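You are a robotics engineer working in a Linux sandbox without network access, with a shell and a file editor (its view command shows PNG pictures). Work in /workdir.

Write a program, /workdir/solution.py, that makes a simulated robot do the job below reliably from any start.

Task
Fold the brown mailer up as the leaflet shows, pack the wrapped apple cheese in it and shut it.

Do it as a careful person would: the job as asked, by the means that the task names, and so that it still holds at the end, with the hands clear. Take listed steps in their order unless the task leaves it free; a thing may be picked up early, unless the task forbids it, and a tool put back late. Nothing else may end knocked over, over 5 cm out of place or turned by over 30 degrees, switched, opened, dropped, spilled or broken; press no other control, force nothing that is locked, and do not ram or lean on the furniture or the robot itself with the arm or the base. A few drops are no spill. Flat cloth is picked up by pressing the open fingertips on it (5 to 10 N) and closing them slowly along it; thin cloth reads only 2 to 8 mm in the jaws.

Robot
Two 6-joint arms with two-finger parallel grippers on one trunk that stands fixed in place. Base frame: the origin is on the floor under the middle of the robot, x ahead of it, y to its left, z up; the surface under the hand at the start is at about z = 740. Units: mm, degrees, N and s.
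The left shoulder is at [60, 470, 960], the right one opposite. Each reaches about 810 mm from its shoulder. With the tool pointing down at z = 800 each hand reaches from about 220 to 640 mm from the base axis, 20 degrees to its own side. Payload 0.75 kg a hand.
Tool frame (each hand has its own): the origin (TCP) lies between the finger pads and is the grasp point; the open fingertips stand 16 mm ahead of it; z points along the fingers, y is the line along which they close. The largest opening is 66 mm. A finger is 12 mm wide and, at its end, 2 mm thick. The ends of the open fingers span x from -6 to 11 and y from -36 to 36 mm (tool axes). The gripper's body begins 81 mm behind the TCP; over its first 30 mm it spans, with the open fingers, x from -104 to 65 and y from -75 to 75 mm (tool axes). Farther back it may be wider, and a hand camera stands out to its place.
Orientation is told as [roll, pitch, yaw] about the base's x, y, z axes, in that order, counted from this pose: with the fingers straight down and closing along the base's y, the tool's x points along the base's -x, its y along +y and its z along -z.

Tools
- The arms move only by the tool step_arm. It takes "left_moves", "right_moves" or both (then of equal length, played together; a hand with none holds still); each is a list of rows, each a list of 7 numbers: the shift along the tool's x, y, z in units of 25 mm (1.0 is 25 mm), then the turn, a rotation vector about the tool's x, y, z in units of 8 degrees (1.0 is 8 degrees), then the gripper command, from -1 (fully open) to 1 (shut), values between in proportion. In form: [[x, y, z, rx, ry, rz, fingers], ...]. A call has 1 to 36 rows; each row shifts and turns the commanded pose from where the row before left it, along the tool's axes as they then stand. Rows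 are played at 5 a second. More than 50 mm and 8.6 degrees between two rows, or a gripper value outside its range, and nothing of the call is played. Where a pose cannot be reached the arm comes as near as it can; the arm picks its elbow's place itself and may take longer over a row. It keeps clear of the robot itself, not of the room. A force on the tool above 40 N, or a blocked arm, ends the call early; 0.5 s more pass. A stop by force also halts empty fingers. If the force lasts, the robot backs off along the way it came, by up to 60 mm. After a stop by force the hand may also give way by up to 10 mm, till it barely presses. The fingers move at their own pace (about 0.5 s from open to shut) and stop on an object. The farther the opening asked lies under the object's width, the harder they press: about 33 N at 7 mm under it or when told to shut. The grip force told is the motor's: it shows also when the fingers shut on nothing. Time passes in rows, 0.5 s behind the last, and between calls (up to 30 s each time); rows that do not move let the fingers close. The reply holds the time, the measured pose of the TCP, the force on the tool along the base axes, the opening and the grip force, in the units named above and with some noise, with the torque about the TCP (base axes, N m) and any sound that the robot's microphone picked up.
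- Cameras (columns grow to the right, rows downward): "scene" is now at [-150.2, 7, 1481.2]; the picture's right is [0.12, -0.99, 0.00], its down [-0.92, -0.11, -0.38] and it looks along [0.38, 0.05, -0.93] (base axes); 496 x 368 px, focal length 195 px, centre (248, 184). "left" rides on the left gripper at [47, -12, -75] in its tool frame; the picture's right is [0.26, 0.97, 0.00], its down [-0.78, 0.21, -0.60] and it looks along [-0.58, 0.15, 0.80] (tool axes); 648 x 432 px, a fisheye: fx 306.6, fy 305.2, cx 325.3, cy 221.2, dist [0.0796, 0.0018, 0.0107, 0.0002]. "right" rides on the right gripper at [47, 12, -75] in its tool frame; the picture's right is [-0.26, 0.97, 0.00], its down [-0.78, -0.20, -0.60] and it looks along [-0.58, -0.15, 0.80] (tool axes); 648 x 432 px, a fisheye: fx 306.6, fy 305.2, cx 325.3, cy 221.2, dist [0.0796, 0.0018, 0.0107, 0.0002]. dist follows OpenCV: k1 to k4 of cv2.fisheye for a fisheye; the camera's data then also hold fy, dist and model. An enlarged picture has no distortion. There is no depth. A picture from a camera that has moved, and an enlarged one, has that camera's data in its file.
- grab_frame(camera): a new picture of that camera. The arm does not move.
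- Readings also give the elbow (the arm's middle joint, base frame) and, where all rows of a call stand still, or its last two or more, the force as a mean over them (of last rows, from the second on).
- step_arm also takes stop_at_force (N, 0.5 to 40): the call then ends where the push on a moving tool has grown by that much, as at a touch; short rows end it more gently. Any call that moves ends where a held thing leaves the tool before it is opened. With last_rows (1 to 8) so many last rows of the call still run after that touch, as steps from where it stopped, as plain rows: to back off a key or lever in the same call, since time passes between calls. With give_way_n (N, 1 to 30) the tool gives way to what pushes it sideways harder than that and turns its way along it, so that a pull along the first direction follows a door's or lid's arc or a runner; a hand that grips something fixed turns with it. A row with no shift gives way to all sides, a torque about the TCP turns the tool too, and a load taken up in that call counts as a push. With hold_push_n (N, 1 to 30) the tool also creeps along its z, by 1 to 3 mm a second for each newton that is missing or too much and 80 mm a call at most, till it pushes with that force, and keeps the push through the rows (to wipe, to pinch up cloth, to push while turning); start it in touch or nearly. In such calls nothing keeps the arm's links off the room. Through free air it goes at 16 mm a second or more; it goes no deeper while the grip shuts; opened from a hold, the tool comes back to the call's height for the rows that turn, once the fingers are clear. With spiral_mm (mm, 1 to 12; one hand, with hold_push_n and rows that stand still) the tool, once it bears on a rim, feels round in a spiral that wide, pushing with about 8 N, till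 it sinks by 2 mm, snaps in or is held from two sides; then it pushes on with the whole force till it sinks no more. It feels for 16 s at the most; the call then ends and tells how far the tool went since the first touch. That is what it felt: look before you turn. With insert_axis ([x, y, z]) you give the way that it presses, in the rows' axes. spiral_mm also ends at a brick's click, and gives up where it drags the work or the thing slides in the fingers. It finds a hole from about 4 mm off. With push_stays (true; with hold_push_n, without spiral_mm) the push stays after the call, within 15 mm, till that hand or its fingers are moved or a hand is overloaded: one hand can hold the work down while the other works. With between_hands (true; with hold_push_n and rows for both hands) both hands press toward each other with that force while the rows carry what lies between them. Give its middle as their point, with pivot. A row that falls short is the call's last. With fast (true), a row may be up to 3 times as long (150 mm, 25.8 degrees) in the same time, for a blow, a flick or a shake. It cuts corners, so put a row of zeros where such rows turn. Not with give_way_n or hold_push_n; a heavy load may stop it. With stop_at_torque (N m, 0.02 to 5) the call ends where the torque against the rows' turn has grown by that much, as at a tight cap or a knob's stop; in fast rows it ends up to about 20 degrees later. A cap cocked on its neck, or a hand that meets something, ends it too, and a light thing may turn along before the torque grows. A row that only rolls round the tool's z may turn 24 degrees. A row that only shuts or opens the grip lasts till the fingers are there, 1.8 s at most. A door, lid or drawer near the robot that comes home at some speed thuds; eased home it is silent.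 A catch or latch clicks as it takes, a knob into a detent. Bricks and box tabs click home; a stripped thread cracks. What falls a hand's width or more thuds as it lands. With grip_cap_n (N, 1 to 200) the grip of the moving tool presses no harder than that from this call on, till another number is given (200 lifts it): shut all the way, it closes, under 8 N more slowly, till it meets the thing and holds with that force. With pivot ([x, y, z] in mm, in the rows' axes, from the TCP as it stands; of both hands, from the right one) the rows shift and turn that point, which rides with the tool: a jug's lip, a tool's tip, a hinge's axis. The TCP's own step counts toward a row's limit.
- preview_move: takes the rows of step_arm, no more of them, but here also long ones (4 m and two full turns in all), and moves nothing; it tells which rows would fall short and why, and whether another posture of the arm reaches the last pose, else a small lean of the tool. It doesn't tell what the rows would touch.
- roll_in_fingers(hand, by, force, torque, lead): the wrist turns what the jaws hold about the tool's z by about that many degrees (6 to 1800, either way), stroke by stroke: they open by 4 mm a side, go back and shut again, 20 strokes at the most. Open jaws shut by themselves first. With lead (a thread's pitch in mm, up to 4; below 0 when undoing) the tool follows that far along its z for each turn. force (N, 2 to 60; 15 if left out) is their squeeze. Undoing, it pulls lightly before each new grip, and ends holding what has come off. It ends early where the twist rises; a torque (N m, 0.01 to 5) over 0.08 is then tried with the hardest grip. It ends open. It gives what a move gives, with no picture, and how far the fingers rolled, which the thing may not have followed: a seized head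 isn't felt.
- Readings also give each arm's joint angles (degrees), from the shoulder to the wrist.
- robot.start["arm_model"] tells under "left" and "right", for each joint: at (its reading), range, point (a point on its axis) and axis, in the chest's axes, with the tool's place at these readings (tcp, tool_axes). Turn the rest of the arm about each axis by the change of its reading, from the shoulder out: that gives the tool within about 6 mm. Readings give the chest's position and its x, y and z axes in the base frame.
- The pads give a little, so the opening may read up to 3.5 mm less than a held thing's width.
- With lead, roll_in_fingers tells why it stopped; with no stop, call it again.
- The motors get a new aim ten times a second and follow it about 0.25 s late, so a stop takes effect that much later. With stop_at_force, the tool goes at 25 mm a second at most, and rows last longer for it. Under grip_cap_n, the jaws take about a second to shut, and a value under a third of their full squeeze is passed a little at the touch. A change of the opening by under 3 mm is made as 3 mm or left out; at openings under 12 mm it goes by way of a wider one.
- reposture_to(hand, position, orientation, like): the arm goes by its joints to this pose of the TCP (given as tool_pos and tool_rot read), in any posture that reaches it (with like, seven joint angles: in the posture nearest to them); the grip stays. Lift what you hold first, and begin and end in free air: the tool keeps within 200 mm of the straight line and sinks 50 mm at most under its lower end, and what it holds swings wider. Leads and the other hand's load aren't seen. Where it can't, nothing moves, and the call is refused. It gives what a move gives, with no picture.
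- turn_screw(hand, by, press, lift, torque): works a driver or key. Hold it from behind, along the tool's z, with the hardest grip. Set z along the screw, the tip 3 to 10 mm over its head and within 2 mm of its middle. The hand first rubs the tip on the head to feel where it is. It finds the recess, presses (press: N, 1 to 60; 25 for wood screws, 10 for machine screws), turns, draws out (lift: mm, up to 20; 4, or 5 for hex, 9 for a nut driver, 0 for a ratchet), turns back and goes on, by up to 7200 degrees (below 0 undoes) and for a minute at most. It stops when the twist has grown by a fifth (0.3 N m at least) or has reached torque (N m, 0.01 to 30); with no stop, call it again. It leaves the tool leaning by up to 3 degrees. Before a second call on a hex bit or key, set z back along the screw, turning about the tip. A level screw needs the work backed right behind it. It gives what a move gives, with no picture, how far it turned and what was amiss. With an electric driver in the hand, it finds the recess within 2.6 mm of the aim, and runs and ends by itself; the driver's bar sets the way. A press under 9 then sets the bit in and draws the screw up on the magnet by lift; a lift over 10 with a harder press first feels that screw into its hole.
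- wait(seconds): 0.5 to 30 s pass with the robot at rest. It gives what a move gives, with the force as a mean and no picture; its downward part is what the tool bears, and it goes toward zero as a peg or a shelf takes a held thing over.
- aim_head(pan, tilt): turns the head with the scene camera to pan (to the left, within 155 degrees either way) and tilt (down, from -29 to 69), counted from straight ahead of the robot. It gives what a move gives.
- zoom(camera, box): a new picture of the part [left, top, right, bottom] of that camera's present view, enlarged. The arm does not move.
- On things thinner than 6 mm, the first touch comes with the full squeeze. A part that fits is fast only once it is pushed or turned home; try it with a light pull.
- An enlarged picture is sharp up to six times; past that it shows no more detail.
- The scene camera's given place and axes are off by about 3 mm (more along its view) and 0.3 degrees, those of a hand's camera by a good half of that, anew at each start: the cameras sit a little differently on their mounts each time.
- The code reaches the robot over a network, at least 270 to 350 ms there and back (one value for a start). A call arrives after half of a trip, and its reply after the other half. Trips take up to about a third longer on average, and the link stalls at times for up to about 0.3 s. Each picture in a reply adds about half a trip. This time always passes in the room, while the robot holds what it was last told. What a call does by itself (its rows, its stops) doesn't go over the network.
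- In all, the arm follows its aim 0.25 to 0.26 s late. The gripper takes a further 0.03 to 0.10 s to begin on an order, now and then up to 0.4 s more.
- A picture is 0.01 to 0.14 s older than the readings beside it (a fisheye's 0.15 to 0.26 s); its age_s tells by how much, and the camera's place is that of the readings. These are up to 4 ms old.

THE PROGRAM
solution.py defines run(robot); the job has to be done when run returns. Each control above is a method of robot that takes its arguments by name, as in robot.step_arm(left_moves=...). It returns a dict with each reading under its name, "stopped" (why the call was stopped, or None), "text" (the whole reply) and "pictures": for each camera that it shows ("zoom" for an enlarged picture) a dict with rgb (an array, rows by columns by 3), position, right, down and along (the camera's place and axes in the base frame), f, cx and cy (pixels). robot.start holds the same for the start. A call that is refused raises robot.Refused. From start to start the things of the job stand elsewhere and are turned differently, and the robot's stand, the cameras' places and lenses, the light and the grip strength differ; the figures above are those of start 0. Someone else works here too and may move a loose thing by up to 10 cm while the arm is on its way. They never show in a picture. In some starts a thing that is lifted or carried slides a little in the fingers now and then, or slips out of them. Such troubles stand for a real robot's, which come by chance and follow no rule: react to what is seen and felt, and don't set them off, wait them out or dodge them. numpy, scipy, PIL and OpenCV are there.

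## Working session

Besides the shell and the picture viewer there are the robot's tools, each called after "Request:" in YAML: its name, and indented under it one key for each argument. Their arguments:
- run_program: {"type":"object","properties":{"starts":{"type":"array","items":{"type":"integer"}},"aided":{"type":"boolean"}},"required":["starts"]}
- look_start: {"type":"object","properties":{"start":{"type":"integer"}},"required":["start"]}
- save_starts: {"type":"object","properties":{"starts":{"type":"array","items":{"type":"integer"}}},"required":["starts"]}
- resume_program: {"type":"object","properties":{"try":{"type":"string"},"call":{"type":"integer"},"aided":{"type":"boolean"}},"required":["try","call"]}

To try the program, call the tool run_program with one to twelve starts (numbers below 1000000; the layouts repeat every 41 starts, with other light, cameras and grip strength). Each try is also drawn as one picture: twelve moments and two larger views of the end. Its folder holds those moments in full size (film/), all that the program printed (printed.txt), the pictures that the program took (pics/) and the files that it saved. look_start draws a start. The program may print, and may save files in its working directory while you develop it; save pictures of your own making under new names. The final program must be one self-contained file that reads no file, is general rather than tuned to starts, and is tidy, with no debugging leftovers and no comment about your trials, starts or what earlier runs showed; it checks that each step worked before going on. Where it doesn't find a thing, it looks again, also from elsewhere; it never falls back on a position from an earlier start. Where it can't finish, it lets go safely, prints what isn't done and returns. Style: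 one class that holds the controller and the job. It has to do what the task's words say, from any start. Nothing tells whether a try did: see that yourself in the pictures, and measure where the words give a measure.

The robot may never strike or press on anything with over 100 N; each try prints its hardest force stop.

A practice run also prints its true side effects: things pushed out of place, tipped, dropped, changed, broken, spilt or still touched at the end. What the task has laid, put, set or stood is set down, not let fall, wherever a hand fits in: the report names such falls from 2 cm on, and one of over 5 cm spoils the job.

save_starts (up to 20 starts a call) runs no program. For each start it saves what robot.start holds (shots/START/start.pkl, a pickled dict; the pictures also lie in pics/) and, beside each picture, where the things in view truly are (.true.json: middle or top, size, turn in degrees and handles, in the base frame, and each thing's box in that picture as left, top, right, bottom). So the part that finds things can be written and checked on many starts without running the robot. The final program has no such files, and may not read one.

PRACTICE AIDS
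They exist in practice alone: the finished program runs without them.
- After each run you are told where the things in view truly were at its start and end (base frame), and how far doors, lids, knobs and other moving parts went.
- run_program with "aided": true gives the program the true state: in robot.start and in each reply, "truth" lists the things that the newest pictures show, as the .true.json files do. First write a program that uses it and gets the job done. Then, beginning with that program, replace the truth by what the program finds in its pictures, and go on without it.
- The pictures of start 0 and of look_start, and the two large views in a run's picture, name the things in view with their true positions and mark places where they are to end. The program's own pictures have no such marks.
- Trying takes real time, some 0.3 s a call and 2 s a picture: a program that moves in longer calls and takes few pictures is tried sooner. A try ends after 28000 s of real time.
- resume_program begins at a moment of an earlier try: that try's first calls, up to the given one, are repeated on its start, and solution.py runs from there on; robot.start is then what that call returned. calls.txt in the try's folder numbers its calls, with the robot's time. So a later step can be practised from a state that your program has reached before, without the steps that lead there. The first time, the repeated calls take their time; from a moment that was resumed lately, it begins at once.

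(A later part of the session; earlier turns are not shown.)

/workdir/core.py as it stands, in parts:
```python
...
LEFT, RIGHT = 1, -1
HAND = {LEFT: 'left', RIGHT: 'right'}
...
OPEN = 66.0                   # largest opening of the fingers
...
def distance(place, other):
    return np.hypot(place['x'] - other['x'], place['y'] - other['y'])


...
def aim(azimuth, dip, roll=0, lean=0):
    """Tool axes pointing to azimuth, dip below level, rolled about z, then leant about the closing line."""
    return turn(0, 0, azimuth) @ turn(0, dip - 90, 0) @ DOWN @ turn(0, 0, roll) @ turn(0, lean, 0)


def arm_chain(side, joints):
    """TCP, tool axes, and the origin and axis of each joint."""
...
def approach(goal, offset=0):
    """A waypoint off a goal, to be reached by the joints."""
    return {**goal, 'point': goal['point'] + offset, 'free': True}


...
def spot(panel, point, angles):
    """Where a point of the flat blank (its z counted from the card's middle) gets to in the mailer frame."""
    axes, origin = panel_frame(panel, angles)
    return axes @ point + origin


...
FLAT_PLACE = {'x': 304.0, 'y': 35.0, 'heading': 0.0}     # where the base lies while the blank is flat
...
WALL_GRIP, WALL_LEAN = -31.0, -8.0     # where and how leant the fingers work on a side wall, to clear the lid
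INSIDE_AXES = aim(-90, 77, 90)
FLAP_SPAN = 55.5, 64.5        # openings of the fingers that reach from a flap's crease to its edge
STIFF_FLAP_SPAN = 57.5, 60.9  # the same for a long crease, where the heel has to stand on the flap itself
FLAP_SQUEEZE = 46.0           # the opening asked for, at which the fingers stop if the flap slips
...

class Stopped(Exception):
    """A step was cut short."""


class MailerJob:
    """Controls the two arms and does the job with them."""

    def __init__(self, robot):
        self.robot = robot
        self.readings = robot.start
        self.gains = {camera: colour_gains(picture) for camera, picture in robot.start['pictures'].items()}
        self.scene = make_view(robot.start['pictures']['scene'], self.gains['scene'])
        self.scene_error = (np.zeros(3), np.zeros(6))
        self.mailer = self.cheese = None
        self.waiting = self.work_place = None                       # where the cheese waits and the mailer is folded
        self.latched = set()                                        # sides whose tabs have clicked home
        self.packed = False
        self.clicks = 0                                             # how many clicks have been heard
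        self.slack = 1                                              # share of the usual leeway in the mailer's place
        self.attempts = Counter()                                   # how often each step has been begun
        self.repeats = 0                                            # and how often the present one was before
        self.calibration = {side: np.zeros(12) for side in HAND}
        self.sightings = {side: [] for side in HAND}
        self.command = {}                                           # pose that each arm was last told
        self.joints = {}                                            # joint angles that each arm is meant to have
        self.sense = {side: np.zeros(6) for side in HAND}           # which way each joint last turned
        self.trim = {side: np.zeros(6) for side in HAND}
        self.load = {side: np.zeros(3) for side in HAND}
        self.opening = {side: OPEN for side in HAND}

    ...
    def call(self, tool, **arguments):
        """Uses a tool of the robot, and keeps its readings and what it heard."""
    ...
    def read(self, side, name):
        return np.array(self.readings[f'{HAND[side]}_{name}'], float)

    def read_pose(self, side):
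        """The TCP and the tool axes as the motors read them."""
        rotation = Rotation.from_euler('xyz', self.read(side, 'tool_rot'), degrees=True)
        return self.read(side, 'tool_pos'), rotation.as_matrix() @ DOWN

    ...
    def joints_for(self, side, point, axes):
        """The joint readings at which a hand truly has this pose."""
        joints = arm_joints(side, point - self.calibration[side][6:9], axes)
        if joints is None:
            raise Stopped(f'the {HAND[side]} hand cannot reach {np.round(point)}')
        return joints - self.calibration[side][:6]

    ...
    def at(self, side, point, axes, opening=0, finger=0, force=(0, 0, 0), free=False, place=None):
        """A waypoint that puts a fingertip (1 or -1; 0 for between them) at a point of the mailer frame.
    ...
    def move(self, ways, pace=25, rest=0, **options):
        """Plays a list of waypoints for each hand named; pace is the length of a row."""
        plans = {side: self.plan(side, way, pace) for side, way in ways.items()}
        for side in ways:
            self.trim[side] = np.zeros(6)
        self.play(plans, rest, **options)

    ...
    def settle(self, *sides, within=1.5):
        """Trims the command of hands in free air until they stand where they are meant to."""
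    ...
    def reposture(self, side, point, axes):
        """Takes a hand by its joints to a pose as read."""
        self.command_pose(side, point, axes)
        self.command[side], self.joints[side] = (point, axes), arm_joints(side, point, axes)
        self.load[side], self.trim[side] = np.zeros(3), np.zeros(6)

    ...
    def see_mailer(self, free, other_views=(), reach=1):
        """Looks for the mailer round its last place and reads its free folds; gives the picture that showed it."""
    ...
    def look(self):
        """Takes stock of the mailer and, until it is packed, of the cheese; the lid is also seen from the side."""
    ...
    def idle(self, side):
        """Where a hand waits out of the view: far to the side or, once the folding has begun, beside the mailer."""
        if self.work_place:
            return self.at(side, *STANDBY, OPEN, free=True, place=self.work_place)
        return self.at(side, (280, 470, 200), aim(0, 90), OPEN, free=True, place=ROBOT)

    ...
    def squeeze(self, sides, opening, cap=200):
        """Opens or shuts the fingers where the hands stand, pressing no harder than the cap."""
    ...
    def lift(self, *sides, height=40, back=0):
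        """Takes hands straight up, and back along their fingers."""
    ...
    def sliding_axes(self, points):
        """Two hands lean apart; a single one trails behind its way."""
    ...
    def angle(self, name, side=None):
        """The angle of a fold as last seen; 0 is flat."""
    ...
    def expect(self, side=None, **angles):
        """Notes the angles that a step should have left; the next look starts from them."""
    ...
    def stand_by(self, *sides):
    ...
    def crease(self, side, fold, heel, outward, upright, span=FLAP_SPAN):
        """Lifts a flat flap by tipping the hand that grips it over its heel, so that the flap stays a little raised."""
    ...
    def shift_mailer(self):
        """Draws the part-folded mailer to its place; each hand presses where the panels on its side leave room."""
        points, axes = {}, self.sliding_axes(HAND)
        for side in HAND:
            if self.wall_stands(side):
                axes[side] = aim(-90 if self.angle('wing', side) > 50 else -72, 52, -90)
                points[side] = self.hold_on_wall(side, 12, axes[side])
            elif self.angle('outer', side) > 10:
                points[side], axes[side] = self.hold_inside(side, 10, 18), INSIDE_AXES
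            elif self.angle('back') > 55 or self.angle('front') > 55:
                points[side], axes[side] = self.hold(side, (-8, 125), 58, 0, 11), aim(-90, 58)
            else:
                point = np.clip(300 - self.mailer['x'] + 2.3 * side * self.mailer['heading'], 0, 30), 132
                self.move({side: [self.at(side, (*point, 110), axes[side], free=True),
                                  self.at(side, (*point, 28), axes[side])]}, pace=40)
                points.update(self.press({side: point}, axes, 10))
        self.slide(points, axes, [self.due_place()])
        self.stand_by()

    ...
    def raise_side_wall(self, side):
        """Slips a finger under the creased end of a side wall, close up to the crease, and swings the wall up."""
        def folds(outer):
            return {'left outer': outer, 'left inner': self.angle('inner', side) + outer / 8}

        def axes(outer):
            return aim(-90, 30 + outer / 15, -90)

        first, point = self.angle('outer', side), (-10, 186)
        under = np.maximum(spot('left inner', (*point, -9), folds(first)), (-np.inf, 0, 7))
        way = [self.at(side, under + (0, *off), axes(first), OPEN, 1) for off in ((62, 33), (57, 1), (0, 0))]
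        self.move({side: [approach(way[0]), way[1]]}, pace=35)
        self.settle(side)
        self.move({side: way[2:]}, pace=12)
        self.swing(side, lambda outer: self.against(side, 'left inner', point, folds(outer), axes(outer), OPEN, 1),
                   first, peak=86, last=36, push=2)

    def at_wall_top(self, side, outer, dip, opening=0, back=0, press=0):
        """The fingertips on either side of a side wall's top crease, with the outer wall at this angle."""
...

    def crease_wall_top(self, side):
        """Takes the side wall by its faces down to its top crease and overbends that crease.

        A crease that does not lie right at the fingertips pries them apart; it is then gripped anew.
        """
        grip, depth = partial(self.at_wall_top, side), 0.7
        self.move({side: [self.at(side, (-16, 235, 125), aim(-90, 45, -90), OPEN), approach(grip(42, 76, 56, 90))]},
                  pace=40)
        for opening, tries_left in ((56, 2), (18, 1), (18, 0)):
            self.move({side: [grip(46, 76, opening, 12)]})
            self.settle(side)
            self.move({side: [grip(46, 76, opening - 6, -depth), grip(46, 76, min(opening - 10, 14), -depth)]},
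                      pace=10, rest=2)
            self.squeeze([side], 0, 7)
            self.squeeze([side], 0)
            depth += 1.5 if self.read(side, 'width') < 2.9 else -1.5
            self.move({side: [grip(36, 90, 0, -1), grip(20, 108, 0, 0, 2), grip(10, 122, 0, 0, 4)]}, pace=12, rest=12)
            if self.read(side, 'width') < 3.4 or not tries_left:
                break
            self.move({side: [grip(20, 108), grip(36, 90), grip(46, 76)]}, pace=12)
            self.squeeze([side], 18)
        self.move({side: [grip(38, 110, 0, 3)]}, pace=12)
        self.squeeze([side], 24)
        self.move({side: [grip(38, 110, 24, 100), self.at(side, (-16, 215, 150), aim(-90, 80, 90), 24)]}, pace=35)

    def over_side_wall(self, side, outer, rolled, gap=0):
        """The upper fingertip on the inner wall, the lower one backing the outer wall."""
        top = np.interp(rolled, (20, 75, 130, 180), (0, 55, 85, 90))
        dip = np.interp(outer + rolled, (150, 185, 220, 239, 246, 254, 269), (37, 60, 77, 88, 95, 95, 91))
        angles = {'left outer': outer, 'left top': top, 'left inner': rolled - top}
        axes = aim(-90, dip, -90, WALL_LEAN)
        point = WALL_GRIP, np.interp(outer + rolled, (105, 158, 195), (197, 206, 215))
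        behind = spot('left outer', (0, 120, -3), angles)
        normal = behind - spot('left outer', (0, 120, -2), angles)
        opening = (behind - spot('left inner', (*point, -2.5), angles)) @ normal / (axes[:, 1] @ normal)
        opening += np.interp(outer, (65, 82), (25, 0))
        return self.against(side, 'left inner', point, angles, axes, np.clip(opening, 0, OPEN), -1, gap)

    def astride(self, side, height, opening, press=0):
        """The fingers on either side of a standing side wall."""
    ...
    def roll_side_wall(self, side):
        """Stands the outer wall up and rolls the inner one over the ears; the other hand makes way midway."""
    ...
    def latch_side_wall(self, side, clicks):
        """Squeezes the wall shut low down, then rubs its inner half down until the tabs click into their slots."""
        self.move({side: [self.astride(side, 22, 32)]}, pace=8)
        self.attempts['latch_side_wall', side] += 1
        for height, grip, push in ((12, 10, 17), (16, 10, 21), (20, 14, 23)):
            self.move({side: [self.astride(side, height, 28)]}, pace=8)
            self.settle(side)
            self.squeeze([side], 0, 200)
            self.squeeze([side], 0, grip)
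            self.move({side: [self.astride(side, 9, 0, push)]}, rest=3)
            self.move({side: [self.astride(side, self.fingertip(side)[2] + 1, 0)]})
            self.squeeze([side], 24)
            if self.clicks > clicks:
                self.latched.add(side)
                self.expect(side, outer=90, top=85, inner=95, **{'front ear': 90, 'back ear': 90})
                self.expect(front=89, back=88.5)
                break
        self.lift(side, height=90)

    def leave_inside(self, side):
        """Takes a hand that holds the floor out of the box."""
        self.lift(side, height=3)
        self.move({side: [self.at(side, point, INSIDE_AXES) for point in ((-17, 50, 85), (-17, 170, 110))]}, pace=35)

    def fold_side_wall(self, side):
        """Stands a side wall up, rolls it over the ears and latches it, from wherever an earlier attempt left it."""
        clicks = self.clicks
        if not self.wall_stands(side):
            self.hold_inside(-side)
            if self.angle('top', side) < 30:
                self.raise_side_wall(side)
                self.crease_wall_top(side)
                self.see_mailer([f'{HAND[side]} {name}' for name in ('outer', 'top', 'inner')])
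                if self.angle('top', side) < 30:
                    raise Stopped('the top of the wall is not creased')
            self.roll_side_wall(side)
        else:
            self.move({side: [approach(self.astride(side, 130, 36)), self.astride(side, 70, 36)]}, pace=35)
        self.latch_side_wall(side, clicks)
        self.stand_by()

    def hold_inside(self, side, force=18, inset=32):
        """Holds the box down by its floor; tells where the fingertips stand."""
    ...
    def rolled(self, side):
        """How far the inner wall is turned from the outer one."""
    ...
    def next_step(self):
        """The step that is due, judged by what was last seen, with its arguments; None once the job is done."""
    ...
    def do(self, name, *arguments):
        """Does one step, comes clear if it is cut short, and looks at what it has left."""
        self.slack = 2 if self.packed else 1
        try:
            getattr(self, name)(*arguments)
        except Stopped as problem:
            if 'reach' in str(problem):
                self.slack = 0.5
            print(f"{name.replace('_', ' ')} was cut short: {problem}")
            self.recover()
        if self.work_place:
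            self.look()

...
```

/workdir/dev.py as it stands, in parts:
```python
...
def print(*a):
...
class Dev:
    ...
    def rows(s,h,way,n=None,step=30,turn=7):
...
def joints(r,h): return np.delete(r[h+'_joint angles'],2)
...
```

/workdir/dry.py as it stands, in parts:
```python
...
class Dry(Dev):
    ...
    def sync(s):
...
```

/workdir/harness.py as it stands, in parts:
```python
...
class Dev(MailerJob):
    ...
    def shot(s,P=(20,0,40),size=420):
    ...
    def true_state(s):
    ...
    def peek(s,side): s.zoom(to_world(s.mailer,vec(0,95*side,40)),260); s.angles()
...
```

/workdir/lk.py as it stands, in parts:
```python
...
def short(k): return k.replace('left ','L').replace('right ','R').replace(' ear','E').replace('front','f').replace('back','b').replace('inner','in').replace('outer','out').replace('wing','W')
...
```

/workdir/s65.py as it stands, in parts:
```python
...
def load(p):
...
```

Request:
resume_program:
  try: "100_start215"
  call: 403
  aided: true

```text
start 215: the program ran to its end; ended at 901 s after 27 calls; force stops 0; side effects: parcel box is still touched; picture: runs/106_start215/film.png
truly, at the start (base frame, mm): brown mailer middle [376.0, 112.0, 741.0], turned -72.0 degrees; wrapped apple cheese middle [359.0, -234.0, 756.0], turned -103.0 degrees; brown mailer inside top [380.0, 113.0, 743.0], turned -72.0 degrees; brown mailer front wall middle [288.0, 83.0, 741.0], turned to 0.0 degrees (shut 90.0, open 0.0); brown mailer left front ear middle [251.0, 200.0, 741.0], turned to -0.0 degrees (shut 90.0, open 0.0); brown mailer left outer wall middle [336.0, 236.0, 741.0], turned to 0.0 degrees (shut 90.0, open 0.0); brown mailer left wall top middle [325.0, 269.0, 741.0], turned to 0.0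 degrees (shut 90.0, open 0.0); brown mailer back wall middle [465.0, 140.0, 741.0], turned to -0.0 degrees (shut 90.0, open 0.0); brown mailer left back ear middle [426.0, 256.0, 741.0], turned to 0.0 degrees (shut 90.0, open 0.0); brown mailer left inner wall middle [315.0, 301.0, 741.0], turned to 0.0 degrees (shut 90.0, open 0.0); brown mailer right front ear middle [326.0, -33.0, 741.0], turned to -0.0 degrees (shut 90.0, open 0.0); brown mailer right outer wall middle [416.0, -12.0, 741.0], turned to 0.0 degrees (shut 90.0, open 0.0); brown mailer right back ear middle [501.0, 23.0, 741.0], turned to 0.0 degrees (shut 90.0, open 0.0); brown mailer right wall top middle [427.0, -45.0, 741.0], turned to 0.0 degrees (shut 90.0, open 0.0); brown mailer lid middle [552.0, 168.0, 741.0], turned to 0.0 degrees (shut 90.0, open 0.0); brown mailer left lid wing middle [519.0, 274.0, 741.0], turned to 0.0 degrees (shut 90.0, open 0.0)
truly, at the end (base frame, mm): brown mailer middle [390.0, 1.0, 741.0], turned -88.0 degrees; wrapped apple cheese middle [587.0, -320.0, 756.0], turned -90.0 degrees; brown mailer inside top [394.0, 2.0, 743.0], turned -88.0 degrees; brown mailer front wall middle [326.0, -1.0, 773.0], turned to 86.0 degrees (shut 90.0, open 0.0); brown mailer left front ear middle [350.0, 99.0, 774.0], turned to 82.0 degrees (shut 90.0, open 0.0); brown mailer left back ear middle [427.0, 99.0, 777.0], turned to 88.6 degrees (shut 90.0, open 0.0); brown mailer left outer wall middle [385.0, 131.0, 742.0], turned to 0.0 degrees (shut 90.0, open 0.0); brown mailer back wall middle [458.0, 4.0, 773.0], turned to 78.4 degrees (shut 90.0, open 0.0); brown mailer right inner wall middle [396.0, -148.0, 808.0], turned to 18.2 degrees (shut 90.0, open 0.0); brown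 mailer left wall top middle [383.0, 166.0, 742.0], turned to 0.2 degrees (shut 90.0, open 0.0); brown mailer right front ear middle [358.0, -97.0, 774.0], turned to 85.9 degrees (shut 90.0, open 0.0); brown mailer right wall top middle [396.0, -153.0, 774.0], turned to 53.7 degrees (shut 90.0, open 0.0); brown mailer right back ear middle [434.0, -93.0, 777.0], turned to 87.8 degrees (shut 90.0, open 0.0); brown mailer lid middle [476.0, 5.0, 862.0], turned to -0.3 degrees (shut 90.0, open 0.0); brown mailer right lid wing middle [481.0, -105.0, 863.0], turned to 0.0 degrees (shut 90.0, open 0.0); brown mailer left inner wall middle [382.0, 199.0, 751.0], turned to 18.3 degrees (shut 90.0, open 0.0)
truly, parts that move: brown mailer front wall turns from 90 (shut) to 0 (open) degrees: 0 at the start, 0 to 86 on the way, 86 at the end; brown mailer left front ear turns from 90 (shut) to 0 (open) degrees: -0 at the start, -0 to 82.1 on the way, 82 at the end; brown mailer left outer wall turns from 90 (shut) to 0 (open) degrees: 0 at the start, 0 to 0 on the way, 0 at the end; brown mailer left wall top turns from 90 (shut) to 0 (open) degrees: 0 at the start, 0 to 0.2 on the way, 0.2 at the end; brown mailer back wall turns from 90 (shut) to 0 (open) degrees: -0 at the start, -0 to 78.4 on the way, 78.4 at the end; brown mailer left back ear turns from 90 (shut) to 0 (open) degrees: 0 at the start, 0 to 88.6 on the way, 88.6 at the end; brown mailer left inner wall turns from 90 (shut) to 0 (open) degrees: 0 at the start, 0 to 18.3 on the way, 18.3 at the end; brown mailer right front ear turns from 90 (shut) to 0 (open) degrees: -0 at the start, -0 to 89.5 on the way, 85.9 at the end
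```

```bash
cd /workdir; cut -c1-230 runs/106_start215/log.txt | sed 's/Lfront ear: 8., //; s/Lback ear: 8., Linner: 1., //'
```

```text
376 r tip [-18.6 143.8  43.5] err [0. 0. 0.] F [-2.5 -2.9  2.1] w 5.6 4.9
   ang 377 {front: 86, back: 78, Rfront ear: 86, Router: 44, Rback ear: 88, Rtop: 6, Rinner: 23} [390.0, 1.0, 741.0] 2.0 0
378 r tip [-18.6 144.8  42.7] err [ 0.4 -0.8 -1.3] F [ 0.  -1.2  5.3] w 6.0 5.3
379 r tip [-18.4 146.6  39. ] err [-2.4 -0.5  1.4] F [-9.4 -9.9  6.4] w 6.2 [-18.4 152.8  39. ] run
   ang 380 {front: 86, back: 78, Rfront ear: 86, Router: 37, Rback ear: 88, Rtop: 15, Rinner: 32} [390.0, 1.0, 741.0] 2.0 0
6.0
381 r tip [-17.4 156.6  21.1] err [-1.2 -1.8 -1. ] F [-8.8 -9.4  5.9] w 6.2 [-17.4 162.4  23. ] run
   ang 382 {front: 86, back: 78, Rfront ear: 86, Router: 18, Rback ear: 88, Rtop: 48, Rinner: 36} [390.0, 1.0, 741.0] 2.0 0
6.0
383 r tip [-16.8 159.    8.3] err [-0.7 -1.1 -2.5] F [-5.7 -8.1  6.1] w 6.0 [-16.9 164.   11.5] run
   ang 384 {front: 86, back: 78, Rfront ear: 90, Router: 5, Rback ear: 88, Rtop: 73, Rinner: 38} [390.0, 1.0, 741.0] 2.0 0
4.8
385 r tip [-16.9 145.8  42.2] err [-0.9 -0.  -0.5] F [5.7 8.3 0. ] w 2.4 [-16.9 148.1  43. ] run
386 r tip [-16.2 135.8  38.4] err [-0.1 -0.3 -0.6] F [ 4.6  7.  -3.4] w 24.4 [-16.2 158.7  46.6] squeeze 24 0.2
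   ang 388 {front: 86, back: 78, Rfront ear: 86, Router: 33, Rback ear: 88, Rtop: 40, Rinner: 20} [390.0, 1.0, 741.0] 2.0 0
{'outer': 27.5, 'top': 34.2, 'inner': 27.2}
   ang 392 {front: 86, back: 78, Rfront ear: 86, Router: 28, Rback ear: 88, Rtop: 40, Rinner: 20} [390.0, 1.0, 741.0] 2.0 0
393 r tip [-18.8 147.   26.7] err [-2.6 -0.2 -2.8] F [ 0.2 -0.6  2.7] w 14.4 [-18.7 161.3  24.9] run
   ang 394 {front: 86, back: 78, Rfront ear: 86, Router: 27, Rback ear: 88, Rtop: 40, Rinner: 20} [390.0, 1.0, 741.0] 2.0 0
395 r tip [-18.  153.8  25.9] err [-1.9 -0.9 -2.8] F [ 0.1 -1.3  3.2] w 2.2 [-18.  156.   25.7] squeeze 0 32.6
   ang 396 {front: 86, back: 78, Rfront ear: 86, Router: 23, Rback ear: 88, Rtop: 56, Rinner: 9} [390.0, 1.0, 741.0] 2.0 0
397 r tip [-17.  158.   10.7] err [-1.   1.3 -0.9] F [-5.8 -7.9  6.5] w 2.8 [-17.  160.3  12.2] run
   ang 398 {front: 86, back: 78, Rfront ear: 89, Router: 8, Rback ear: 88, Rtop: 96, Rinner: 24} [390.0, 1.0, 741.0] 2.0 0
399 r tip [-18.2 144.4  41.1] err [-2.2  1.4 -1.7] F [ 5.4  9.7 -4. ] w 2.2 [-18.2 146.5  41.8] run
400 r tip [-16.8 134.8  37.9] err [-0.8  0.7 -1.1] F [ 6.1  8.1 -3.8] w 24.2 [-16.8 157.6  46.1] squeeze 24 0.0
   ang 402 {front: 86, back: 78, Rfront ear: 86, Router: 28, Rback ear: 88, Rtop: 54, Rinner: 18} [390.0, 1.0, 741.0] 2.0 0
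{'outer': 29.4, 'top': 45.3, 'inner': 26.3}
```

```bash
cd /workdir && cat dr.py | cut -c1-260; cat dry.py | cut -c1-260
```

```text
"""dry run of solution.py with clearance report per step; EFFECT gives the angles that each step leaves"""
import sys,dry,harness
from dry import *
import col
EFFECT={'':{},'crease_inner_wall':{'{} inner':20},'crease_back_ear':{'left back ear':18},'raise_back_wall':{'back':40,'left back ear':3},'crease_front_wall':{'front':20},'overbend_front_wall':{'front':90},'overbend_back_wall':{'back':90,'lid':2},
'fold_ears':{'front':85,'back':81,'{} front ear':82,'{} back ear':82},'raise_side_wall':{'{} outer':45},'prep':{'{} outer':45},'crease_wall_top':{'{} outer':30,'{} top':55},'roll_side_wall':{'{} outer':90,'{} top':90,'{} inner':90,'{} front ear':90,'{} back ea
d=Dry(39); d.real=d.mailer={'x':float(sys.argv[1]) if len(sys.argv)>1 else 330.,'y':35. if float(sys.argv[1])<340 else 0.,'heading':0.}
if len(sys.argv)>2: d.mailer.update(eval(sys.argv[2]))
for s in HAND:
    w=d.at(s,*STANDBY); d.joints[s]=d.joints_for(s,w['point'],w['axes']); d.command[s]=arm_chain(s,d.joints[s])[:2]
d.cheese=d.realcheese=d.waiting={'x':590,'y':-330,'heading':0}; d.sync()
for h in HAND.values(): d.readings[h+'_grip_force']=0
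d.see_mailer=lambda *a:d.mailer.update({f'{HAND[d.arg[0]]} outer':30,f'{HAND[d.arg[0]]} top':56}) if d.label=='fold_side_wall' else None; d.note_peak=d.note_crease=lambda *a:None
rd=d.read; d.read=lambda s,n:np.array(60.) if n=='width' and d.opening[s]==0 and d.label.startswith(('crease_i','crease_f','crease_w'+'i','pack')) else rd(s,n)
REC=[]; import os; MARGIN=float(os.environ.get('M',4))
_pf=core.panel_frame
def pf(panel,angles):
    a,o=_pf(panel,angles); LAST.clear(); LAST.update({k:float(v) for k,v in angles.items()}); return a,o
LAST={}; core.panel_frame=pf
_at=d.at
def at(side,*a,**k):
    w=_at(side,*a,**k); REC.append((side,w['point'],w['axes'],dict(LAST))); return w
d.at=at
def st_angles(name,st,m):
    p,R=arm_chain(LEFT,st[LEFT][0])[:2]
    r=min((r for r in REC if r[0]==LEFT),key=lambda r:np.linalg.norm(r[1]-p)+np.linalg.norm(turn_of(r[2].T@R)))[3]
    if 'left wing' in r: r={**r,'right wing':r['left wing']}
    return r
def step(name,*a):
    REC.clear(); LAST.clear(); d.path=[]; d.label=name; d.arg=a; getattr(d,name)(*a); W={}
    for i,(l,st,m,c) in enumerate(d.path):
        if i%2: continue
        if name in('fold_wings','fold_ears','overbend_front_wall','overbend_back_wall','shut_lid','crease_tuck','raise_back_wall'): m={**m,**st_angles(name,st,m)}
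        for k,v in col.clear({s:(*arm_chain(s,q)[:2],60 if w==0 and name.startswith(('crease_i','crease_f','crease_b','pack')) else w) for s,(q,w) in st.items()},m,MARGIN).items(): W.setdefault(k,[]).append((v,i))
    q=np.array([[p[1][s][0] for s in HAND] for p in d.path])
    print(name,a if name!='shift_mailer' else '',len(q),'rows q5min',q[:,:,4].min(0).round(),'|q4,q6|max',abs(q[:,:,3::2]).max((0,1)).round(),'; '.join(f'{a}/{b} {min(v)[0]:.0f}@{v[0][1]}-{v[-1][1]}' for (a,b),v in W.items() if 'fin' not in a or b in('plate','
    d.packed|=name=='pack_cheese'
    d.mailer={**d.mailer,**{k.format(HAND[a[0]] if a and name!='shift_mailer' else ''):v for k,v in EFFECT.get(name,{}).items()}}; d.real=d.mailer
d.work_place={'x':float(sys.argv[3]) if len(sys.argv)>3 else 397.,'y':0.,'heading':0.}; d.do=step; core.print=print
d.run()
"""offline dry run: ideal arms, no pictures"""
import harness,builtins,pickle,json,types,sys
from harness import *
harness._f.append(sys.stdout); core.print=lambda *a:None
class Dry(Dev):
    def __init__(s,n=39):
        st=pickle.load(open(f'/workdir/shots/{n}/start.pkl','rb')); s.n=0; s.truth={}; s.path=[]; s.label=''
        MailerJob.__init__(s,types.SimpleNamespace(start=st)); s.readings=dict(st)
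        th={}
        for c in('scene','left','right'): th.update({t['name']:t for t in json.load(open(f'/workdir/shots/{n}/pics/000_{c}.true.json'))['things']})
        P=lambda t:{'x':t['centre'][0],'y':t['centre'][1],'heading':t['yaw']+90}
        s.real=P(th['brown mailer']); s.realcheese=P(th['wrapped apple cheese']); s.mailer=dict(s.real); s.cheese=dict(s.realcheese)
        for side in HAND: s.joints[side]=s.read_joints(side); s.command[side]=s.read_pose(side)
    def call(s,tool,**a): s.n+=1; s.sync(); return {'stopped':None,'text':''}
    def read(s,side,n): return np.zeros(3) if n=='contact_force' else super().read(side,n)
    def sync(s):
        for side,h in HAND.items():
            p,R=arm_chain(side,s.joints[side])[:2]
            s.readings.update({h+'_tool_pos':p,h+'_tool_rot':Rotation.from_matrix(R@DOWN).as_euler('xyz',True),h+'_joint angles':np.insert(s.joints[side],2,0),h+'_width':s.opening[side]})
    def reposture(s,side,p,R): super().reposture(side,p,R); s.sync()
    def play(s,plans,rest=0,**o):
        for i in range(max(map(len,plans.values()))):
            s.path.append((s.label,{side:(plans[side][min(i,len(plans[side])-1)][:2] if side in plans else (s.joints[side],s.opening[side])) for side in HAND},dict(s.mailer),dict(s.cheese)))
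        return super().play(plans,rest,**o)
    def find_blank(s,level=False): s.mailer=dict(s.real); return True
    def find_cheese(s): s.cheese=dict(s.realcheese); return True
    def sight(s,side): s.sightings[side].append(0); return True
    def hand_view(s,side): return None,None
    def holds_cheese(s): s.realcheese=dict(s.waiting); return True
    def slide(s,points,axes,stations): super().slide(points,axes,stations); s.real={**s.real,**stations[-1]}; s.mailer=dict(s.real)
    def snap(s,name): pass
    def shot(s,*a,**k): pass
    def zoom(s,*a,**k): pass
    def say(s,*a): pass
    def look(s): pass
core.fit_cheese=lambda v,p,span:(p,99)
if __name__=='__main__':
    import col
    for n in range(41):
        d=Dry(n); c=d.cheese
        d.choose_places=lambda:None; d.get_ready()
        d.waiting={'x':590,'y':max(-330,c['y']-165),'heading':0}
        try:
            for st in('clear_cheese','place_blank','calibrate'): getattr(d,st)()
            q=np.array([[p[1][s][0] for s in HAND] for p in d.path]); X=min(pts[:,0][pts[:,2]<850].min(initial=999) for p in d.path[::3] for s in HAND for pts in col.cloud(s,*arm_chain(s,p[1][s][0])[:2],p[1][s][1]).values()); print(n,*q[:,:,4].min(0).round().a
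        except Stopped as e: print('\n',n,st,e)
```

```bash
cd /workdir && cp core_v9.py core.py && export OMP_NUM_THREADS=1 && cat > sm.py <<'EOF'
"""reach map of shift_mailer for displaced mailers"""
import sys,dry
from dry import *
up={'back':84,'front':86}; ears={f'{h} {w} ear':88 for h in HAND.values() for w in('front','back')}
W=lambda h,a:{f'{h} {k}':v for k,v in zip(('outer','top','inner'),a)}
STATES={'flat':{},'back40':{'back':40},'up':up,'Rsprung':{**up,**ears,**W('right',(51,38,70))},'Rdone':{**up,**ears,**W('right',(90,81,99))},
 'Lsprung':{**up,**ears,**W('right',(90,81,99)),**W('left',(40,38,20))},'both':{**up,**ears,**W('right',(90,81,99)),**W('left',(90,81,99))},'wings':{**up,**ears,**W('right',(90,81,99)),**W('left',(90,81,99)),'lid':35,'left wing':87,'right wing':87}}
d=Dry(39); d.work_place={'x':397.,'y':0.,'heading':0.}; d.waiting={'x':590,'y':-330,'heading':0}
import collections
for name,st in STATES.items():
    why=collections.Counter(); rows=[]
    for dx in (100,50,0,-50,-100):
        row=''
        for dy in (120,60,0,-60,-120):
            for h in (-18,0,18):
                base=FLAT_PLACE if name=='flat' else d.work_place
                for s in HAND:
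                    w=d.idle(s); d.joints[s]=d.joints_for(s,w['point'],w['axes']); d.command[s]=arm_chain(s,d.joints[s])[:2]; d.opening[s]=66
                d.sync(); d.path=[]
                d.real=d.mailer={**st,'x':base['x']+dx,'y':base['y']+dy,'heading':float(h)}
                try: d.shift_mailer(); row+='.'
                except Stopped as e:
                    row+='R' if 'right' in str(e) else 'L' if 'left' in str(e) else '?'
                    why[[f.name for f in traceback.extract_tb(e.__traceback__)][2]]+=1
            row+=' '
        rows.append(row)
    print(name.ljust(8),' | '.join(rows),dict(why))
EOF
time python3 sm.py
```

```text
flat     ..R ... ... ... ...  | ... ... ... ... ...  | ... ... ... ... ...  | ... ... ... ... ...  | ... ... ... ... ...  {'press': 1}
back40   .RR ... ... ... LL.  | ..R ... ... ... L..  | ... ... ... ... ...  | ... ... ... ... ...  | ... ... ... ... ...  {'move': 6}
up       ..R ... ... ... L..  | ... ... ... ... ...  | ... ... ... ... ...  | ... ... ... ... ...  | ... ... ... ... ...  {'hold': 2}
Rsprung  RRR RRR ..R ..R L.R  | RRR ..R ... ..R ..R  | RRR ... ... ..R ..R  | ..R ... ... ... ..R  | ... ... ... ... ..R  {'hold_inside': 23, 'hold': 1}
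Rdone    ... ... ... ... L..  | ... ... ... ... ...  | ... ... R.. ... ...  | ... R.. R.. ... ...  | R.. R.. ... R.. R..  {'hold': 1, 'hold_on_wall': 4, 'slide': 3}
Lsprung  L.. L.. L.. LLL LLL  | L.. L.. ... L.. LLL  | L.. L.. R.. ... LLL  | L.. R.. R.. ... L..  | L.. R.. ... R.. R..  {'hold_inside': 23, 'hold_on_wall': 4, 'slide': 2}
both     ... ... ... ... ...  | ... ... ... ... ...  | ... ... R.L ... ...  | ... R.. R.L ..L ...  | R.L R.L ... R.L R.L  {'hold_on_wall': 8, 'slide': 6}
wings    ..R ... ... ... L..  | ... ... ... ... ...  | ... ... ... ... ...  | ... ... ... ... ...  | ... ... ... ... ...  {'hold_on_wall': 2}
real	0m59.772s
user	0m49.408s
sys	0m0.217s
```

```bash
cd /workdir && export OMP_NUM_THREADS=1 && python3 - <<'EOF'
s=open('core.py').read()
def rep(a,b,n=1):
    global s
    assert s.count(a)==n,(a,s.count(a))
    s=s.replace(a,b)
rep('''class Stopped(Exception):
    """A step was cut short."""
''','''class Stopped(Exception):
    """A step was cut short; side tells the hand, where the cause is that one does not reach its goal."""

    def __init__(self, reason, side=None):
        super().__init__(reason)
        self.side = side
''')
rep("cannot reach {np.round(point)}')","cannot reach {np.round(point)}', side)")
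rep('''        self.attempts = Counter()  ''','''        self.spared = None                                          # a hand that could not help to shift it
        self.attempts = Counter()  ''')
rep('''        """Draws the part-folded mailer to its place; each hand presses where the panels on its side leave room."""
        points, axes = {}, self.sliding_axes(HAND)
        for side in HAND:
''','''        """Draws the part-folded mailer to its place; each hand presses where the panels on its side leave room."""
        points, axes = {}, self.sliding_axes(HAND)
        for side in (side for side in HAND if side != self.spared):
''')
rep('''        self.slack = 2 if self.packed else 1
        try:
            getattr(self, name)(*arguments)
        except Stopped as problem:
            if 'reach' in str(problem):
                self.slack = 0.5
''','''        try:
            getattr(self, name)(*arguments)
            self.slack, self.spared = 2 if self.packed else 1, None
        except Stopped as problem:
            self.slack = 0.5 if 'reach' in str(problem) else 2 if self.packed else 1
            self.spared = problem.side if name == 'shift_mailer' else None
''')
old=s[s.index("    def crease_wall_top(self, side):"):s.index("    def over_side_wall(")]
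new='''    def crease_wall_top(self, side, outer, dip, depth):
        """Takes the side wall by its faces, to this depth past its top crease, and overbends that crease."""
        def grip(outer, dip, opening=0, back=0, press=0):
            axes = aim(-90, dip, 90)
            point = spot('left outer', (-16, 161.4, 0), {'left outer': outer}) - back * axes[:, 2]
            return self.at(side, point, axes, opening, force=(0, 0, -press))

        self.move({side: [approach(grip(outer - 4, dip, 56, 90))]}, pace=40)
        self.move({side: [grip(outer, dip, 56, 12)]})
        self.settle(side)
        self.move({side: [grip(outer, dip, 50, -depth), grip(outer, dip, 14, -depth)]}, pace=10, rest=2)
        self.squeeze([side], 0, 7)
        self.squeeze([side], 0)
        if self.read(side, 'grip_force') < 15:
            self.squeeze([side], 14)
            self.squeeze([side], 0)
        self.move({side: [grip(min(outer, 36), 90, 0, -1), grip(20, 108, 0, 0, 2), grip(10, 122, 0, 0, 4)]},
                  pace=12, rest=12)
        self.move({side: [grip(38, 110, 0, 3)]}, pace=12)
        self.squeeze([side], 24)
        self.move({side: [grip(38, 110, 24, 100), self.at(side, (-16, 215, 150), aim(-90, 80, 90), 24)]}, pace=35)
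        self.see_mailer([f'{HAND[side]} {name}' for name in ('outer', 'top', 'inner')])

'''
s=s.replace(old,new)
rep('''                   first, peak=86, last=36, push=2)
''','''                   first, peak=86, last=36, push=2)
        self.move({side: [self.at(side, (-16, 235, 125), aim(-90, 45, -90), OPEN)]}, pace=40)
''')
rep('''                self.crease_wall_top(side)
                self.see_mailer([f'{HAND[side]} {name}' for name in ('outer', 'top', 'inner')])
                if self.angle('top', side) < 30:
                    raise Stopped('the top of the wall is not creased')
            self.roll_side_wall(side)
''','''                self.crease_wall_top(side, 46, 76, 0.7)
                if self.angle('top', side) < 30:
                    raise Stopped('the top of the wall is not creased')
            for depth in (2, 3.5):
                if self.rolled(side) < WELL_CREASED:
                    outer = self.angle('outer', side)
                    self.crease_wall_top(side, outer, outer + self.rolled(side) - 6, depth)
            self.roll_side_wall(side)
''')
rep('''INSIDE_AXES = aim(-90, 77, 90)
''','''INSIDE_AXES = aim(-90, 77, 90)
WELL_CREASED = 66.0           # angle between inner and outer wall from which on the wall rolls over at its top crease
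''')
rep('''                self.expect(front=89, back=88.5)
                break
        self.lift(side, height=90)
''','''                self.expect(front=89, back=88.5)
                break
        else:
            self.move({side: [self.astride(side, 22, 32), *(self.over_side_wall(side, *angles) for angles in (
                (89, 165), (89, 150), (87, 130), (84, 110), (70, 100, 6), (50, 100, 12), (45, 90, 30)))]}, pace=12)
        self.lift(side, height=90)
''')
open('core.py','w').write(s)
t=open('sm.py').read()
t=t.replace('''                try: d.shift_mailer(); row+='.'
                except Stopped as e:
                    row+='R' if 'right' in str(e) else 'L' if 'left' in str(e) else '?'
                    why[[f.name for f in traceback.extract_tb(e.__traceback__)][2]]+=1
''','''                d.spared=None
                for k in range(3):
                    try: d.shift_mailer(); row+='.12'[k]; break
                    except Stopped as e:
                        d.spared=e.side
                        for s in HAND:
                            w=d.idle(s); d.joints[s]=d.joints_for(s,w['point'],w['axes']); d.command[s]=arm_chain(s,d.joints[s])[:2]; d.opening[s]=66
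                        d.sync()
                else: row+='X'
''')
open('sm.py','w').write(t)
EOF
time python3 sm.py
```

```text
flat     ..1 ... ... ... ...  | ... ... ... ... ...  | ... ... ... ... ...  | ... ... ... ... ...  | ... ... ... ... ...  {}
back40   .11 ... ... ... 11.  | ..1 ... ... ... 1..  | ... ... ... ... ...  | ... ... ... ... ...  | ... ... ... ... ...  {}
up       ..1 ... ... ... 1..  | ... ... ... ... ...  | ... ... ... ... ...  | ... ... ... ... ...  | ... ... ... ... ...  {}
Rsprung  111 111 ..1 ..1 1.1  | 111 ..1 ... ..1 ..1  | 111 ... ... ..1 ..1  | ..1 ... ... ... ..1  | ... ... ... ... ..1  {}
Rdone    ... ... ... ... 1..  | ... ... ... ... ...  | ... ... 1.. ... ...  | ... 1.. 1.. ... ...  | 1.. 1.. ... 1.. 1..  {}
Lsprung  1.. 1.. 1.. 111 111  | 1.. 1.. ... 1.. 111  | 1.. 1.. 1.. ... 111  | 1.. 1.. 1.. ... 1..  | X.. 1.. ... 1.. 1..  {}
both     ... ... ... ... ...  | ... ... ... ... ...  | ... ... 1.1 ... ...  | ... 1.. 1.1 ..1 ...  | 1.1 1.1 ... 1.1 1.1  {}
wings    ..1 ... ... ... 1..  | ... ... ... ... ...  | ... ... ... ... ...  | ... ... ... ... ...  | ... ... ... ... ...  {}
real	1m1.531s
user	0m55.313s
sys	0m0.180s
```

```bash
cd /workdir && sed -i "s/if self.angle('top', side) < 30:/if self.angle('top', side) < 20:/" core.py && grep -n "'top', side) < " core.py && cat > solution.py <<'EOF'
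import sys; sys.path.insert(0,'/workdir')
from harness import *
class D(Dev):
    def lift(s,*a,**k):
        s.peek(a[0]); super().lift(*a,**k); s.peek(a[0])
@guard
def run(robot):
    d=D.__new__(D); d.truth={}; d.rec=[]
    d.__dict__.update(pickle.load(open('/workdir/runs/102_start215/snap384.pkl','rb'))); d.robot=robot; d.until=None; d.spared=None
    d.call('wait',seconds=0.5)
    d.mailer={**d.mailer,'x':388.8,'y':3.0,'heading':2.5}
    for side in HAND:
        d.reposture(side,*d.read_pose(side))
    d.opening[RIGHT]=18
    MailerJob.latch_side_wall(d,RIGHT,d.clicks)
    d.stand_by()
    d.look()
    d.__class__=Dev
    for k in range(3):
        st=d.next_step(); d.attempts[st]+=1; d.do(*st)
EOF
```

```text
1487:            if self.angle('top', side) < 20:
1490:                if self.angle('top', side) < 20:
```

Request:
resume_program:
  try: "100_start215"
  call: 414
  aided: true

```text
start 215: the program ran to its end; ended at 1220 s after 55 calls; force stops 0; side effects: none; picture: runs/107_start215/film.png
truly, at the start (base frame, mm): brown mailer middle [376.0, 112.0, 741.0], turned -72.0 degrees; wrapped apple cheese middle [359.0, -234.0, 756.0], turned -103.0 degrees; brown mailer inside top [380.0, 113.0, 743.0], turned -72.0 degrees; brown mailer front wall middle [288.0, 83.0, 741.0], turned to 0.0 degrees (shut 90.0, open 0.0); brown mailer left front ear middle [251.0, 200.0, 741.0], turned to -0.0 degrees (shut 90.0, open 0.0); brown mailer left outer wall middle [336.0, 236.0, 741.0], turned to 0.0 degrees (shut 90.0, open 0.0); brown mailer left wall top middle [325.0, 269.0, 741.0], turned to 0.0 degrees (shut 90.0, open 0.0); brown mailer back wall middle [465.0, 140.0, 741.0], turned to -0.0 degrees (shut 90.0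, open 0.0); brown mailer left back ear middle [426.0, 256.0, 741.0], turned to 0.0 degrees (shut 90.0, open 0.0); brown mailer left inner wall middle [315.0, 301.0, 741.0], turned to 0.0 degrees (shut 90.0, open 0.0); brown mailer right front ear middle [326.0, -33.0, 741.0], turned to -0.0 degrees (shut 90.0, open 0.0); brown mailer right outer wall middle [416.0, -12.0, 741.0], turned to 0.0 degrees (shut 90.0, open 0.0); brown mailer right back ear middle [501.0, 23.0, 741.0], turned to 0.0 degrees (shut 90.0, open 0.0); brown mailer right wall top middle [427.0, -45.0, 741.0], turned to 0.0 degrees (shut 90.0, open 0.0); brown mailer lid middle [552.0, 168.0, 741.0], turned to 0.0 degrees (shut 90.0, open 0.0); brown mailer left lid wing middle [519.0, 274.0, 741.0], turned to 0.0 degrees (shut 90.0, open 0.0)
truly, at the end (base frame, mm): brown mailer middle [312.0, -194.0, 800.0], turned -66.0 degrees; wrapped apple cheese middle [587.0, -320.0, 756.0], turned -90.0 degrees; brown mailer inside top [315.0, -193.0, 797.0], turned -66.0 degrees; brown mailer front wall middle [321.0, -190.0, 872.0], turned to 83.0 degrees (shut 90.0, open 0.0); brown mailer right inner wall middle [418.0, -276.0, 820.0], turned to 70.1 degrees (shut 90.0, open 0.0); brown mailer right outer wall middle [381.0, -296.0, 807.0], turned to 43.6 degrees (shut 90.0, open 0.0); brown mailer right wall top middle [413.0, -307.0, 815.0], turned to 37.2 degrees (shut 90.0, open 0.0); brown mailer left front ear middle [289.0, -96.0, 847.0], turned to 81.5 degrees (shut 90.0, open 0.0); brown mailer right back ear middle [397.0, -262.0, 769.0], turned to 85.8 degrees (shut 90.0, open 0.0); brown mailer back wall middle [359.0, -173.0, 742.0], turned to 72.1 degrees (shut 90.0, open 0.0);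 brown mailer left outer wall middle [259.0, -75.0, 800.0], turned to 1.1 degrees (shut 90.0, open 0.0); brown mailer left back ear middle [318.0, -86.0, 769.0], turned to 88.0 degrees (shut 90.0, open 0.0); brown mailer left wall top middle [245.0, -43.0, 801.0], turned to 0.2 degrees (shut 90.0, open 0.0); brown mailer right lid wing middle [488.0, -235.0, 742.0], turned to 0.0 degrees (shut 90.0, open 0.0); brown mailer lid middle [442.0, -135.0, 742.0], turned to -0.5 degrees (shut 90.0, open 0.0); brown mailer left inner wall middle [241.0, -10.0, 804.0], turned to 18.5 degrees (shut 90.0, open 0.0)
truly, parts that move: brown mailer front wall turns from 90 (shut) to 0 (open) degrees: 0 at the start, 0 to 85.8 on the way, 83 at the end; brown mailer left front ear turns from 90 (shut) to 0 (open) degrees: -0 at the start, -0 to 81.9 on the way, 81.5 at the end; brown mailer left outer wall turns from 90 (shut) to 0 (open) degrees: 0 at the start, 0 to 1.1 on the way, 1.1 at the end; brown mailer left wall top turns from 90 (shut) to 0 (open) degrees: 0 at the start, 0 to 0.2 on the way, 0.2 at the end; brown mailer back wall turns from 90 (shut) to 0 (open) degrees: -0 at the start, -0 to 82.7 on the way, 72.1 at the end; brown mailer left back ear turns from 90 (shut) to 0 (open) degrees: 0 at the start, 0 to 88.5 on the way, 88 at the end; brown mailer left inner wall turns from 90 (shut) to 0 (open) degrees: 0 at the start, 0 to 18.5 on the way, 18.5 at the end; brown mailer right front ear turns from 90 (shut) to 0 (open) degrees: -0 at the start, -0 to 89.9 on the way, 85.5 at the end
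```

```bash
cd /workdir; grep -v "swing$\| go$" runs/107_start215/log.txt | cut -c1-230 | sed 's/Lfront ear: 8., //; s/Lback ear: 8., Linner: 1., //' | sed -n '16,200p'
```

```text
409 r tip [-31.4 104.4   2.8] err [ 0.2 -6.8 -6.2] F [-2.4 -3.7 25.9] w 8.8 [-31.2  95.6   2.7] latch_side_wall
411 r tip [-30.4 109.6   2.3] err [ 1.  -4.6 -1.5] F [-3.6 -4.7  4.6] w 23.8 [-30.1  85.8   2.2] squeeze 24 0.1
412 r tip [-32.4 179.9  45.3] err [-1.1 -0.5 -1.4] F [ 5.3  3.2 -7.1] w 66.0 [-32.1 140.1  98. ] latch_side_wall
   ang 413 {front: 82, back: 83, Rfront ear: 86, Router: 36, Rback ear: 86, Rtop: 37, Rinner: 73} [380.0, -45.0, 754.0] 8.0 6
   ang 415 {front: 82, back: 83, Rfront ear: 86, Router: 18, Rback ear: 86, Rtop: 37, Rinner: 73} [377.0, -53.0, 811.0] 11.0 22
  seen mailer 15.6
  seen mailer 27.7
  seen mailer 13.8
  seen mailer 29.7
  seen mailer 15.8
  seen mailer 15.6
  seen mailer 22.0
  seen mailer 20.7
  seen mailer 20.7
  seen mailer 17.6
  seen mailer 24.3
  seen mailer 37.3
  seen mailer 20.7
  seen mailer 38.1
   ang 418 {front: 83, back: 70, Rfront ear: 86, Router: 44, Rback ear: 86, Rtop: 37, Rinner: 70} [320.0, -191.0, 799.0] 30.0 69
   MISREAD 418 {'back': '70>81', 'left back ear': '88>100', 'right outer': '44>30', 'right inner': '70>28', 'x': '320>389', 'y': '-190>3', 'heading': '30>2'}
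  seen mailer 22.8
  seen mailer 24.4
  seen mailer 21.8
  seen mailer 25.1
  seen mailer 21.8
  seen mailer 39.3
  seen mailer 39.7
  seen mailer 34.2
  seen mailer 34.2
  seen mailer 33.3
  seen mailer 34.2
  seen mailer 33.3
  seen mailer 41.1
  seen mailer 43.8
   ang 423 {front: 83, back: 72, Rfront ear: 86, Router: 44, Rback ear: 86, Rtop: 37, Rinner: 70} [312.0, -194.0, 800.0] 24.0 72
   MISREAD 423 {'back': '72>81', 'left back ear': '88>100', 'right outer': '44>30', 'right inner': '70>28', 'x': '312>389', 'y': '-193>3', 'heading': '24>2'}
  seen mailer 28.7
  seen mailer 29.9
  seen mailer 44.3
  seen mailer 22.3
  seen mailer 38.1
  seen mailer 48.4
  seen mailer 38.5
  seen mailer 28.7
  seen mailer 28.7
  seen mailer 47.5
  seen mailer 23.7
  seen mailer 36.0
  seen mailer 44.0
  seen mailer 35.2
   ang 430 {front: 83, back: 72, Rfront ear: 86, Router: 44, Rback ear: 86, Rtop: 37, Rinner: 70} [312.0, -194.0, 800.0] 24.0 72
   MISREAD 430 {'back': '72>81', 'left back ear': '88>100', 'right outer': '44>30', 'right inner': '70>28', 'x': '312>389', 'y': '-193>3', 'heading': '24>2'}
  seen mailer 26.3
  seen mailer 29.7
  seen mailer 37.5
  seen mailer 24.1
  seen mailer 37.1
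  seen mailer 37.2
  seen mailer 25.0
  seen mailer 32.9
  seen mailer 32.9
  seen mailer 40.7
  seen mailer 33.2
  seen mailer 44.5
  seen mailer 36.7
  seen mailer 28.7
   ang 437 {front: 83, back: 72, Rfront ear: 86, Router: 44, Rback ear: 86, Rtop: 37, Rinner: 70} [312.0, -194.0, 800.0] 24.0 72
   MISREAD 437 {'back': '72>81', 'left back ear': '88>100', 'right outer': '44>30', 'right inner': '70>28', 'x': '312>389', 'y': '-193>3', 'heading': '24>2'}
Traceback (most recent call last):
  File "/workdir/harness.py", line 90, in run
    try: f(robot)
         ~^^^^^^^
  File "solution.py", line 17, in run
    d.look()
    ~~~~~~^^
  File "/workdir/core.py", line 903, in look
    or self.search('mailer', lambda: self.see_mailer(free, other_views, reach=2.2)))
       ~~~~~~~~~~~^^^^^^^^^^^^^^^^^^^^^^^^^^^^^^^^^^^^^^^^^^^^^^^^^^^^^^^^^^^^^^^^^
  File "/workdir/core.py", line 881, in search
    raise Stopped(f'the {name} was not found')
core.Stopped: the mailer was not found
```

```bash
cd /workdir && python3 - <<'EOF'
s=open('core.py').read()
a=s[s.index("                self.expect(front=89, back=88.5)\n                break\n"):s.index("    def leave_inside(")]
b='''                self.expect(front=89, back=88.5)
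                return self.lift(side, height=90)
        self.hold_inside(-side, inset=45)
        self.squeeze([side], 50)
        self.lift(side, height=110)
        self.leave_inside(-side)

'''
s=s.replace(a,b)
s=s.replace('''        """Squeezes the wall shut low down, then rubs its inner half down until the tabs click into their slots."""
''','''        """Squeezes the wall shut low down, then rubs its inner half down until the tabs click into their slots.

        A wall that has not latched clings to the fingers, so the other hand holds the box down while they leave.
        """
''')
open('core.py','w').write(s)
EOF
cat > solution.py <<'EOF'
import sys; sys.path.insert(0,'/workdir')
from harness import *
class D(Dev):
    def lift(s,*a,**k):
        s.peek(a[0]); super().lift(*a,**k); s.peek(a[0])
@guard
def run(robot):
    d=D.__new__(D); d.truth={}; d.rec=[]
    d.__dict__.update(pickle.load(open('/workdir/runs/102_start215/snap384.pkl','rb'))); d.robot=robot; d.until=None; d.spared=None
    d.call('wait',seconds=0.5)
    d.mailer={**d.mailer,'x':388.8,'y':3.0,'heading':2.5}
    for side in HAND:
        d.reposture(side,*d.read_pose(side))
    d.opening[RIGHT]=18
    MailerJob.latch_side_wall(d,RIGHT,d.clicks)
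    d.stand_by()
    d.shot()
    m=d.true_state()
    if distance(m,d.mailer)>40: return
    d.look()
    d.__class__=Dev
    for k in range(3):
        st=d.next_step(); d.attempts[st]+=1; d.do(*st)
        if len(d.latched)==2 or d.attempts['latch_side_wall',RIGHT]>1: break
EOF
```

```text
(no output)
```

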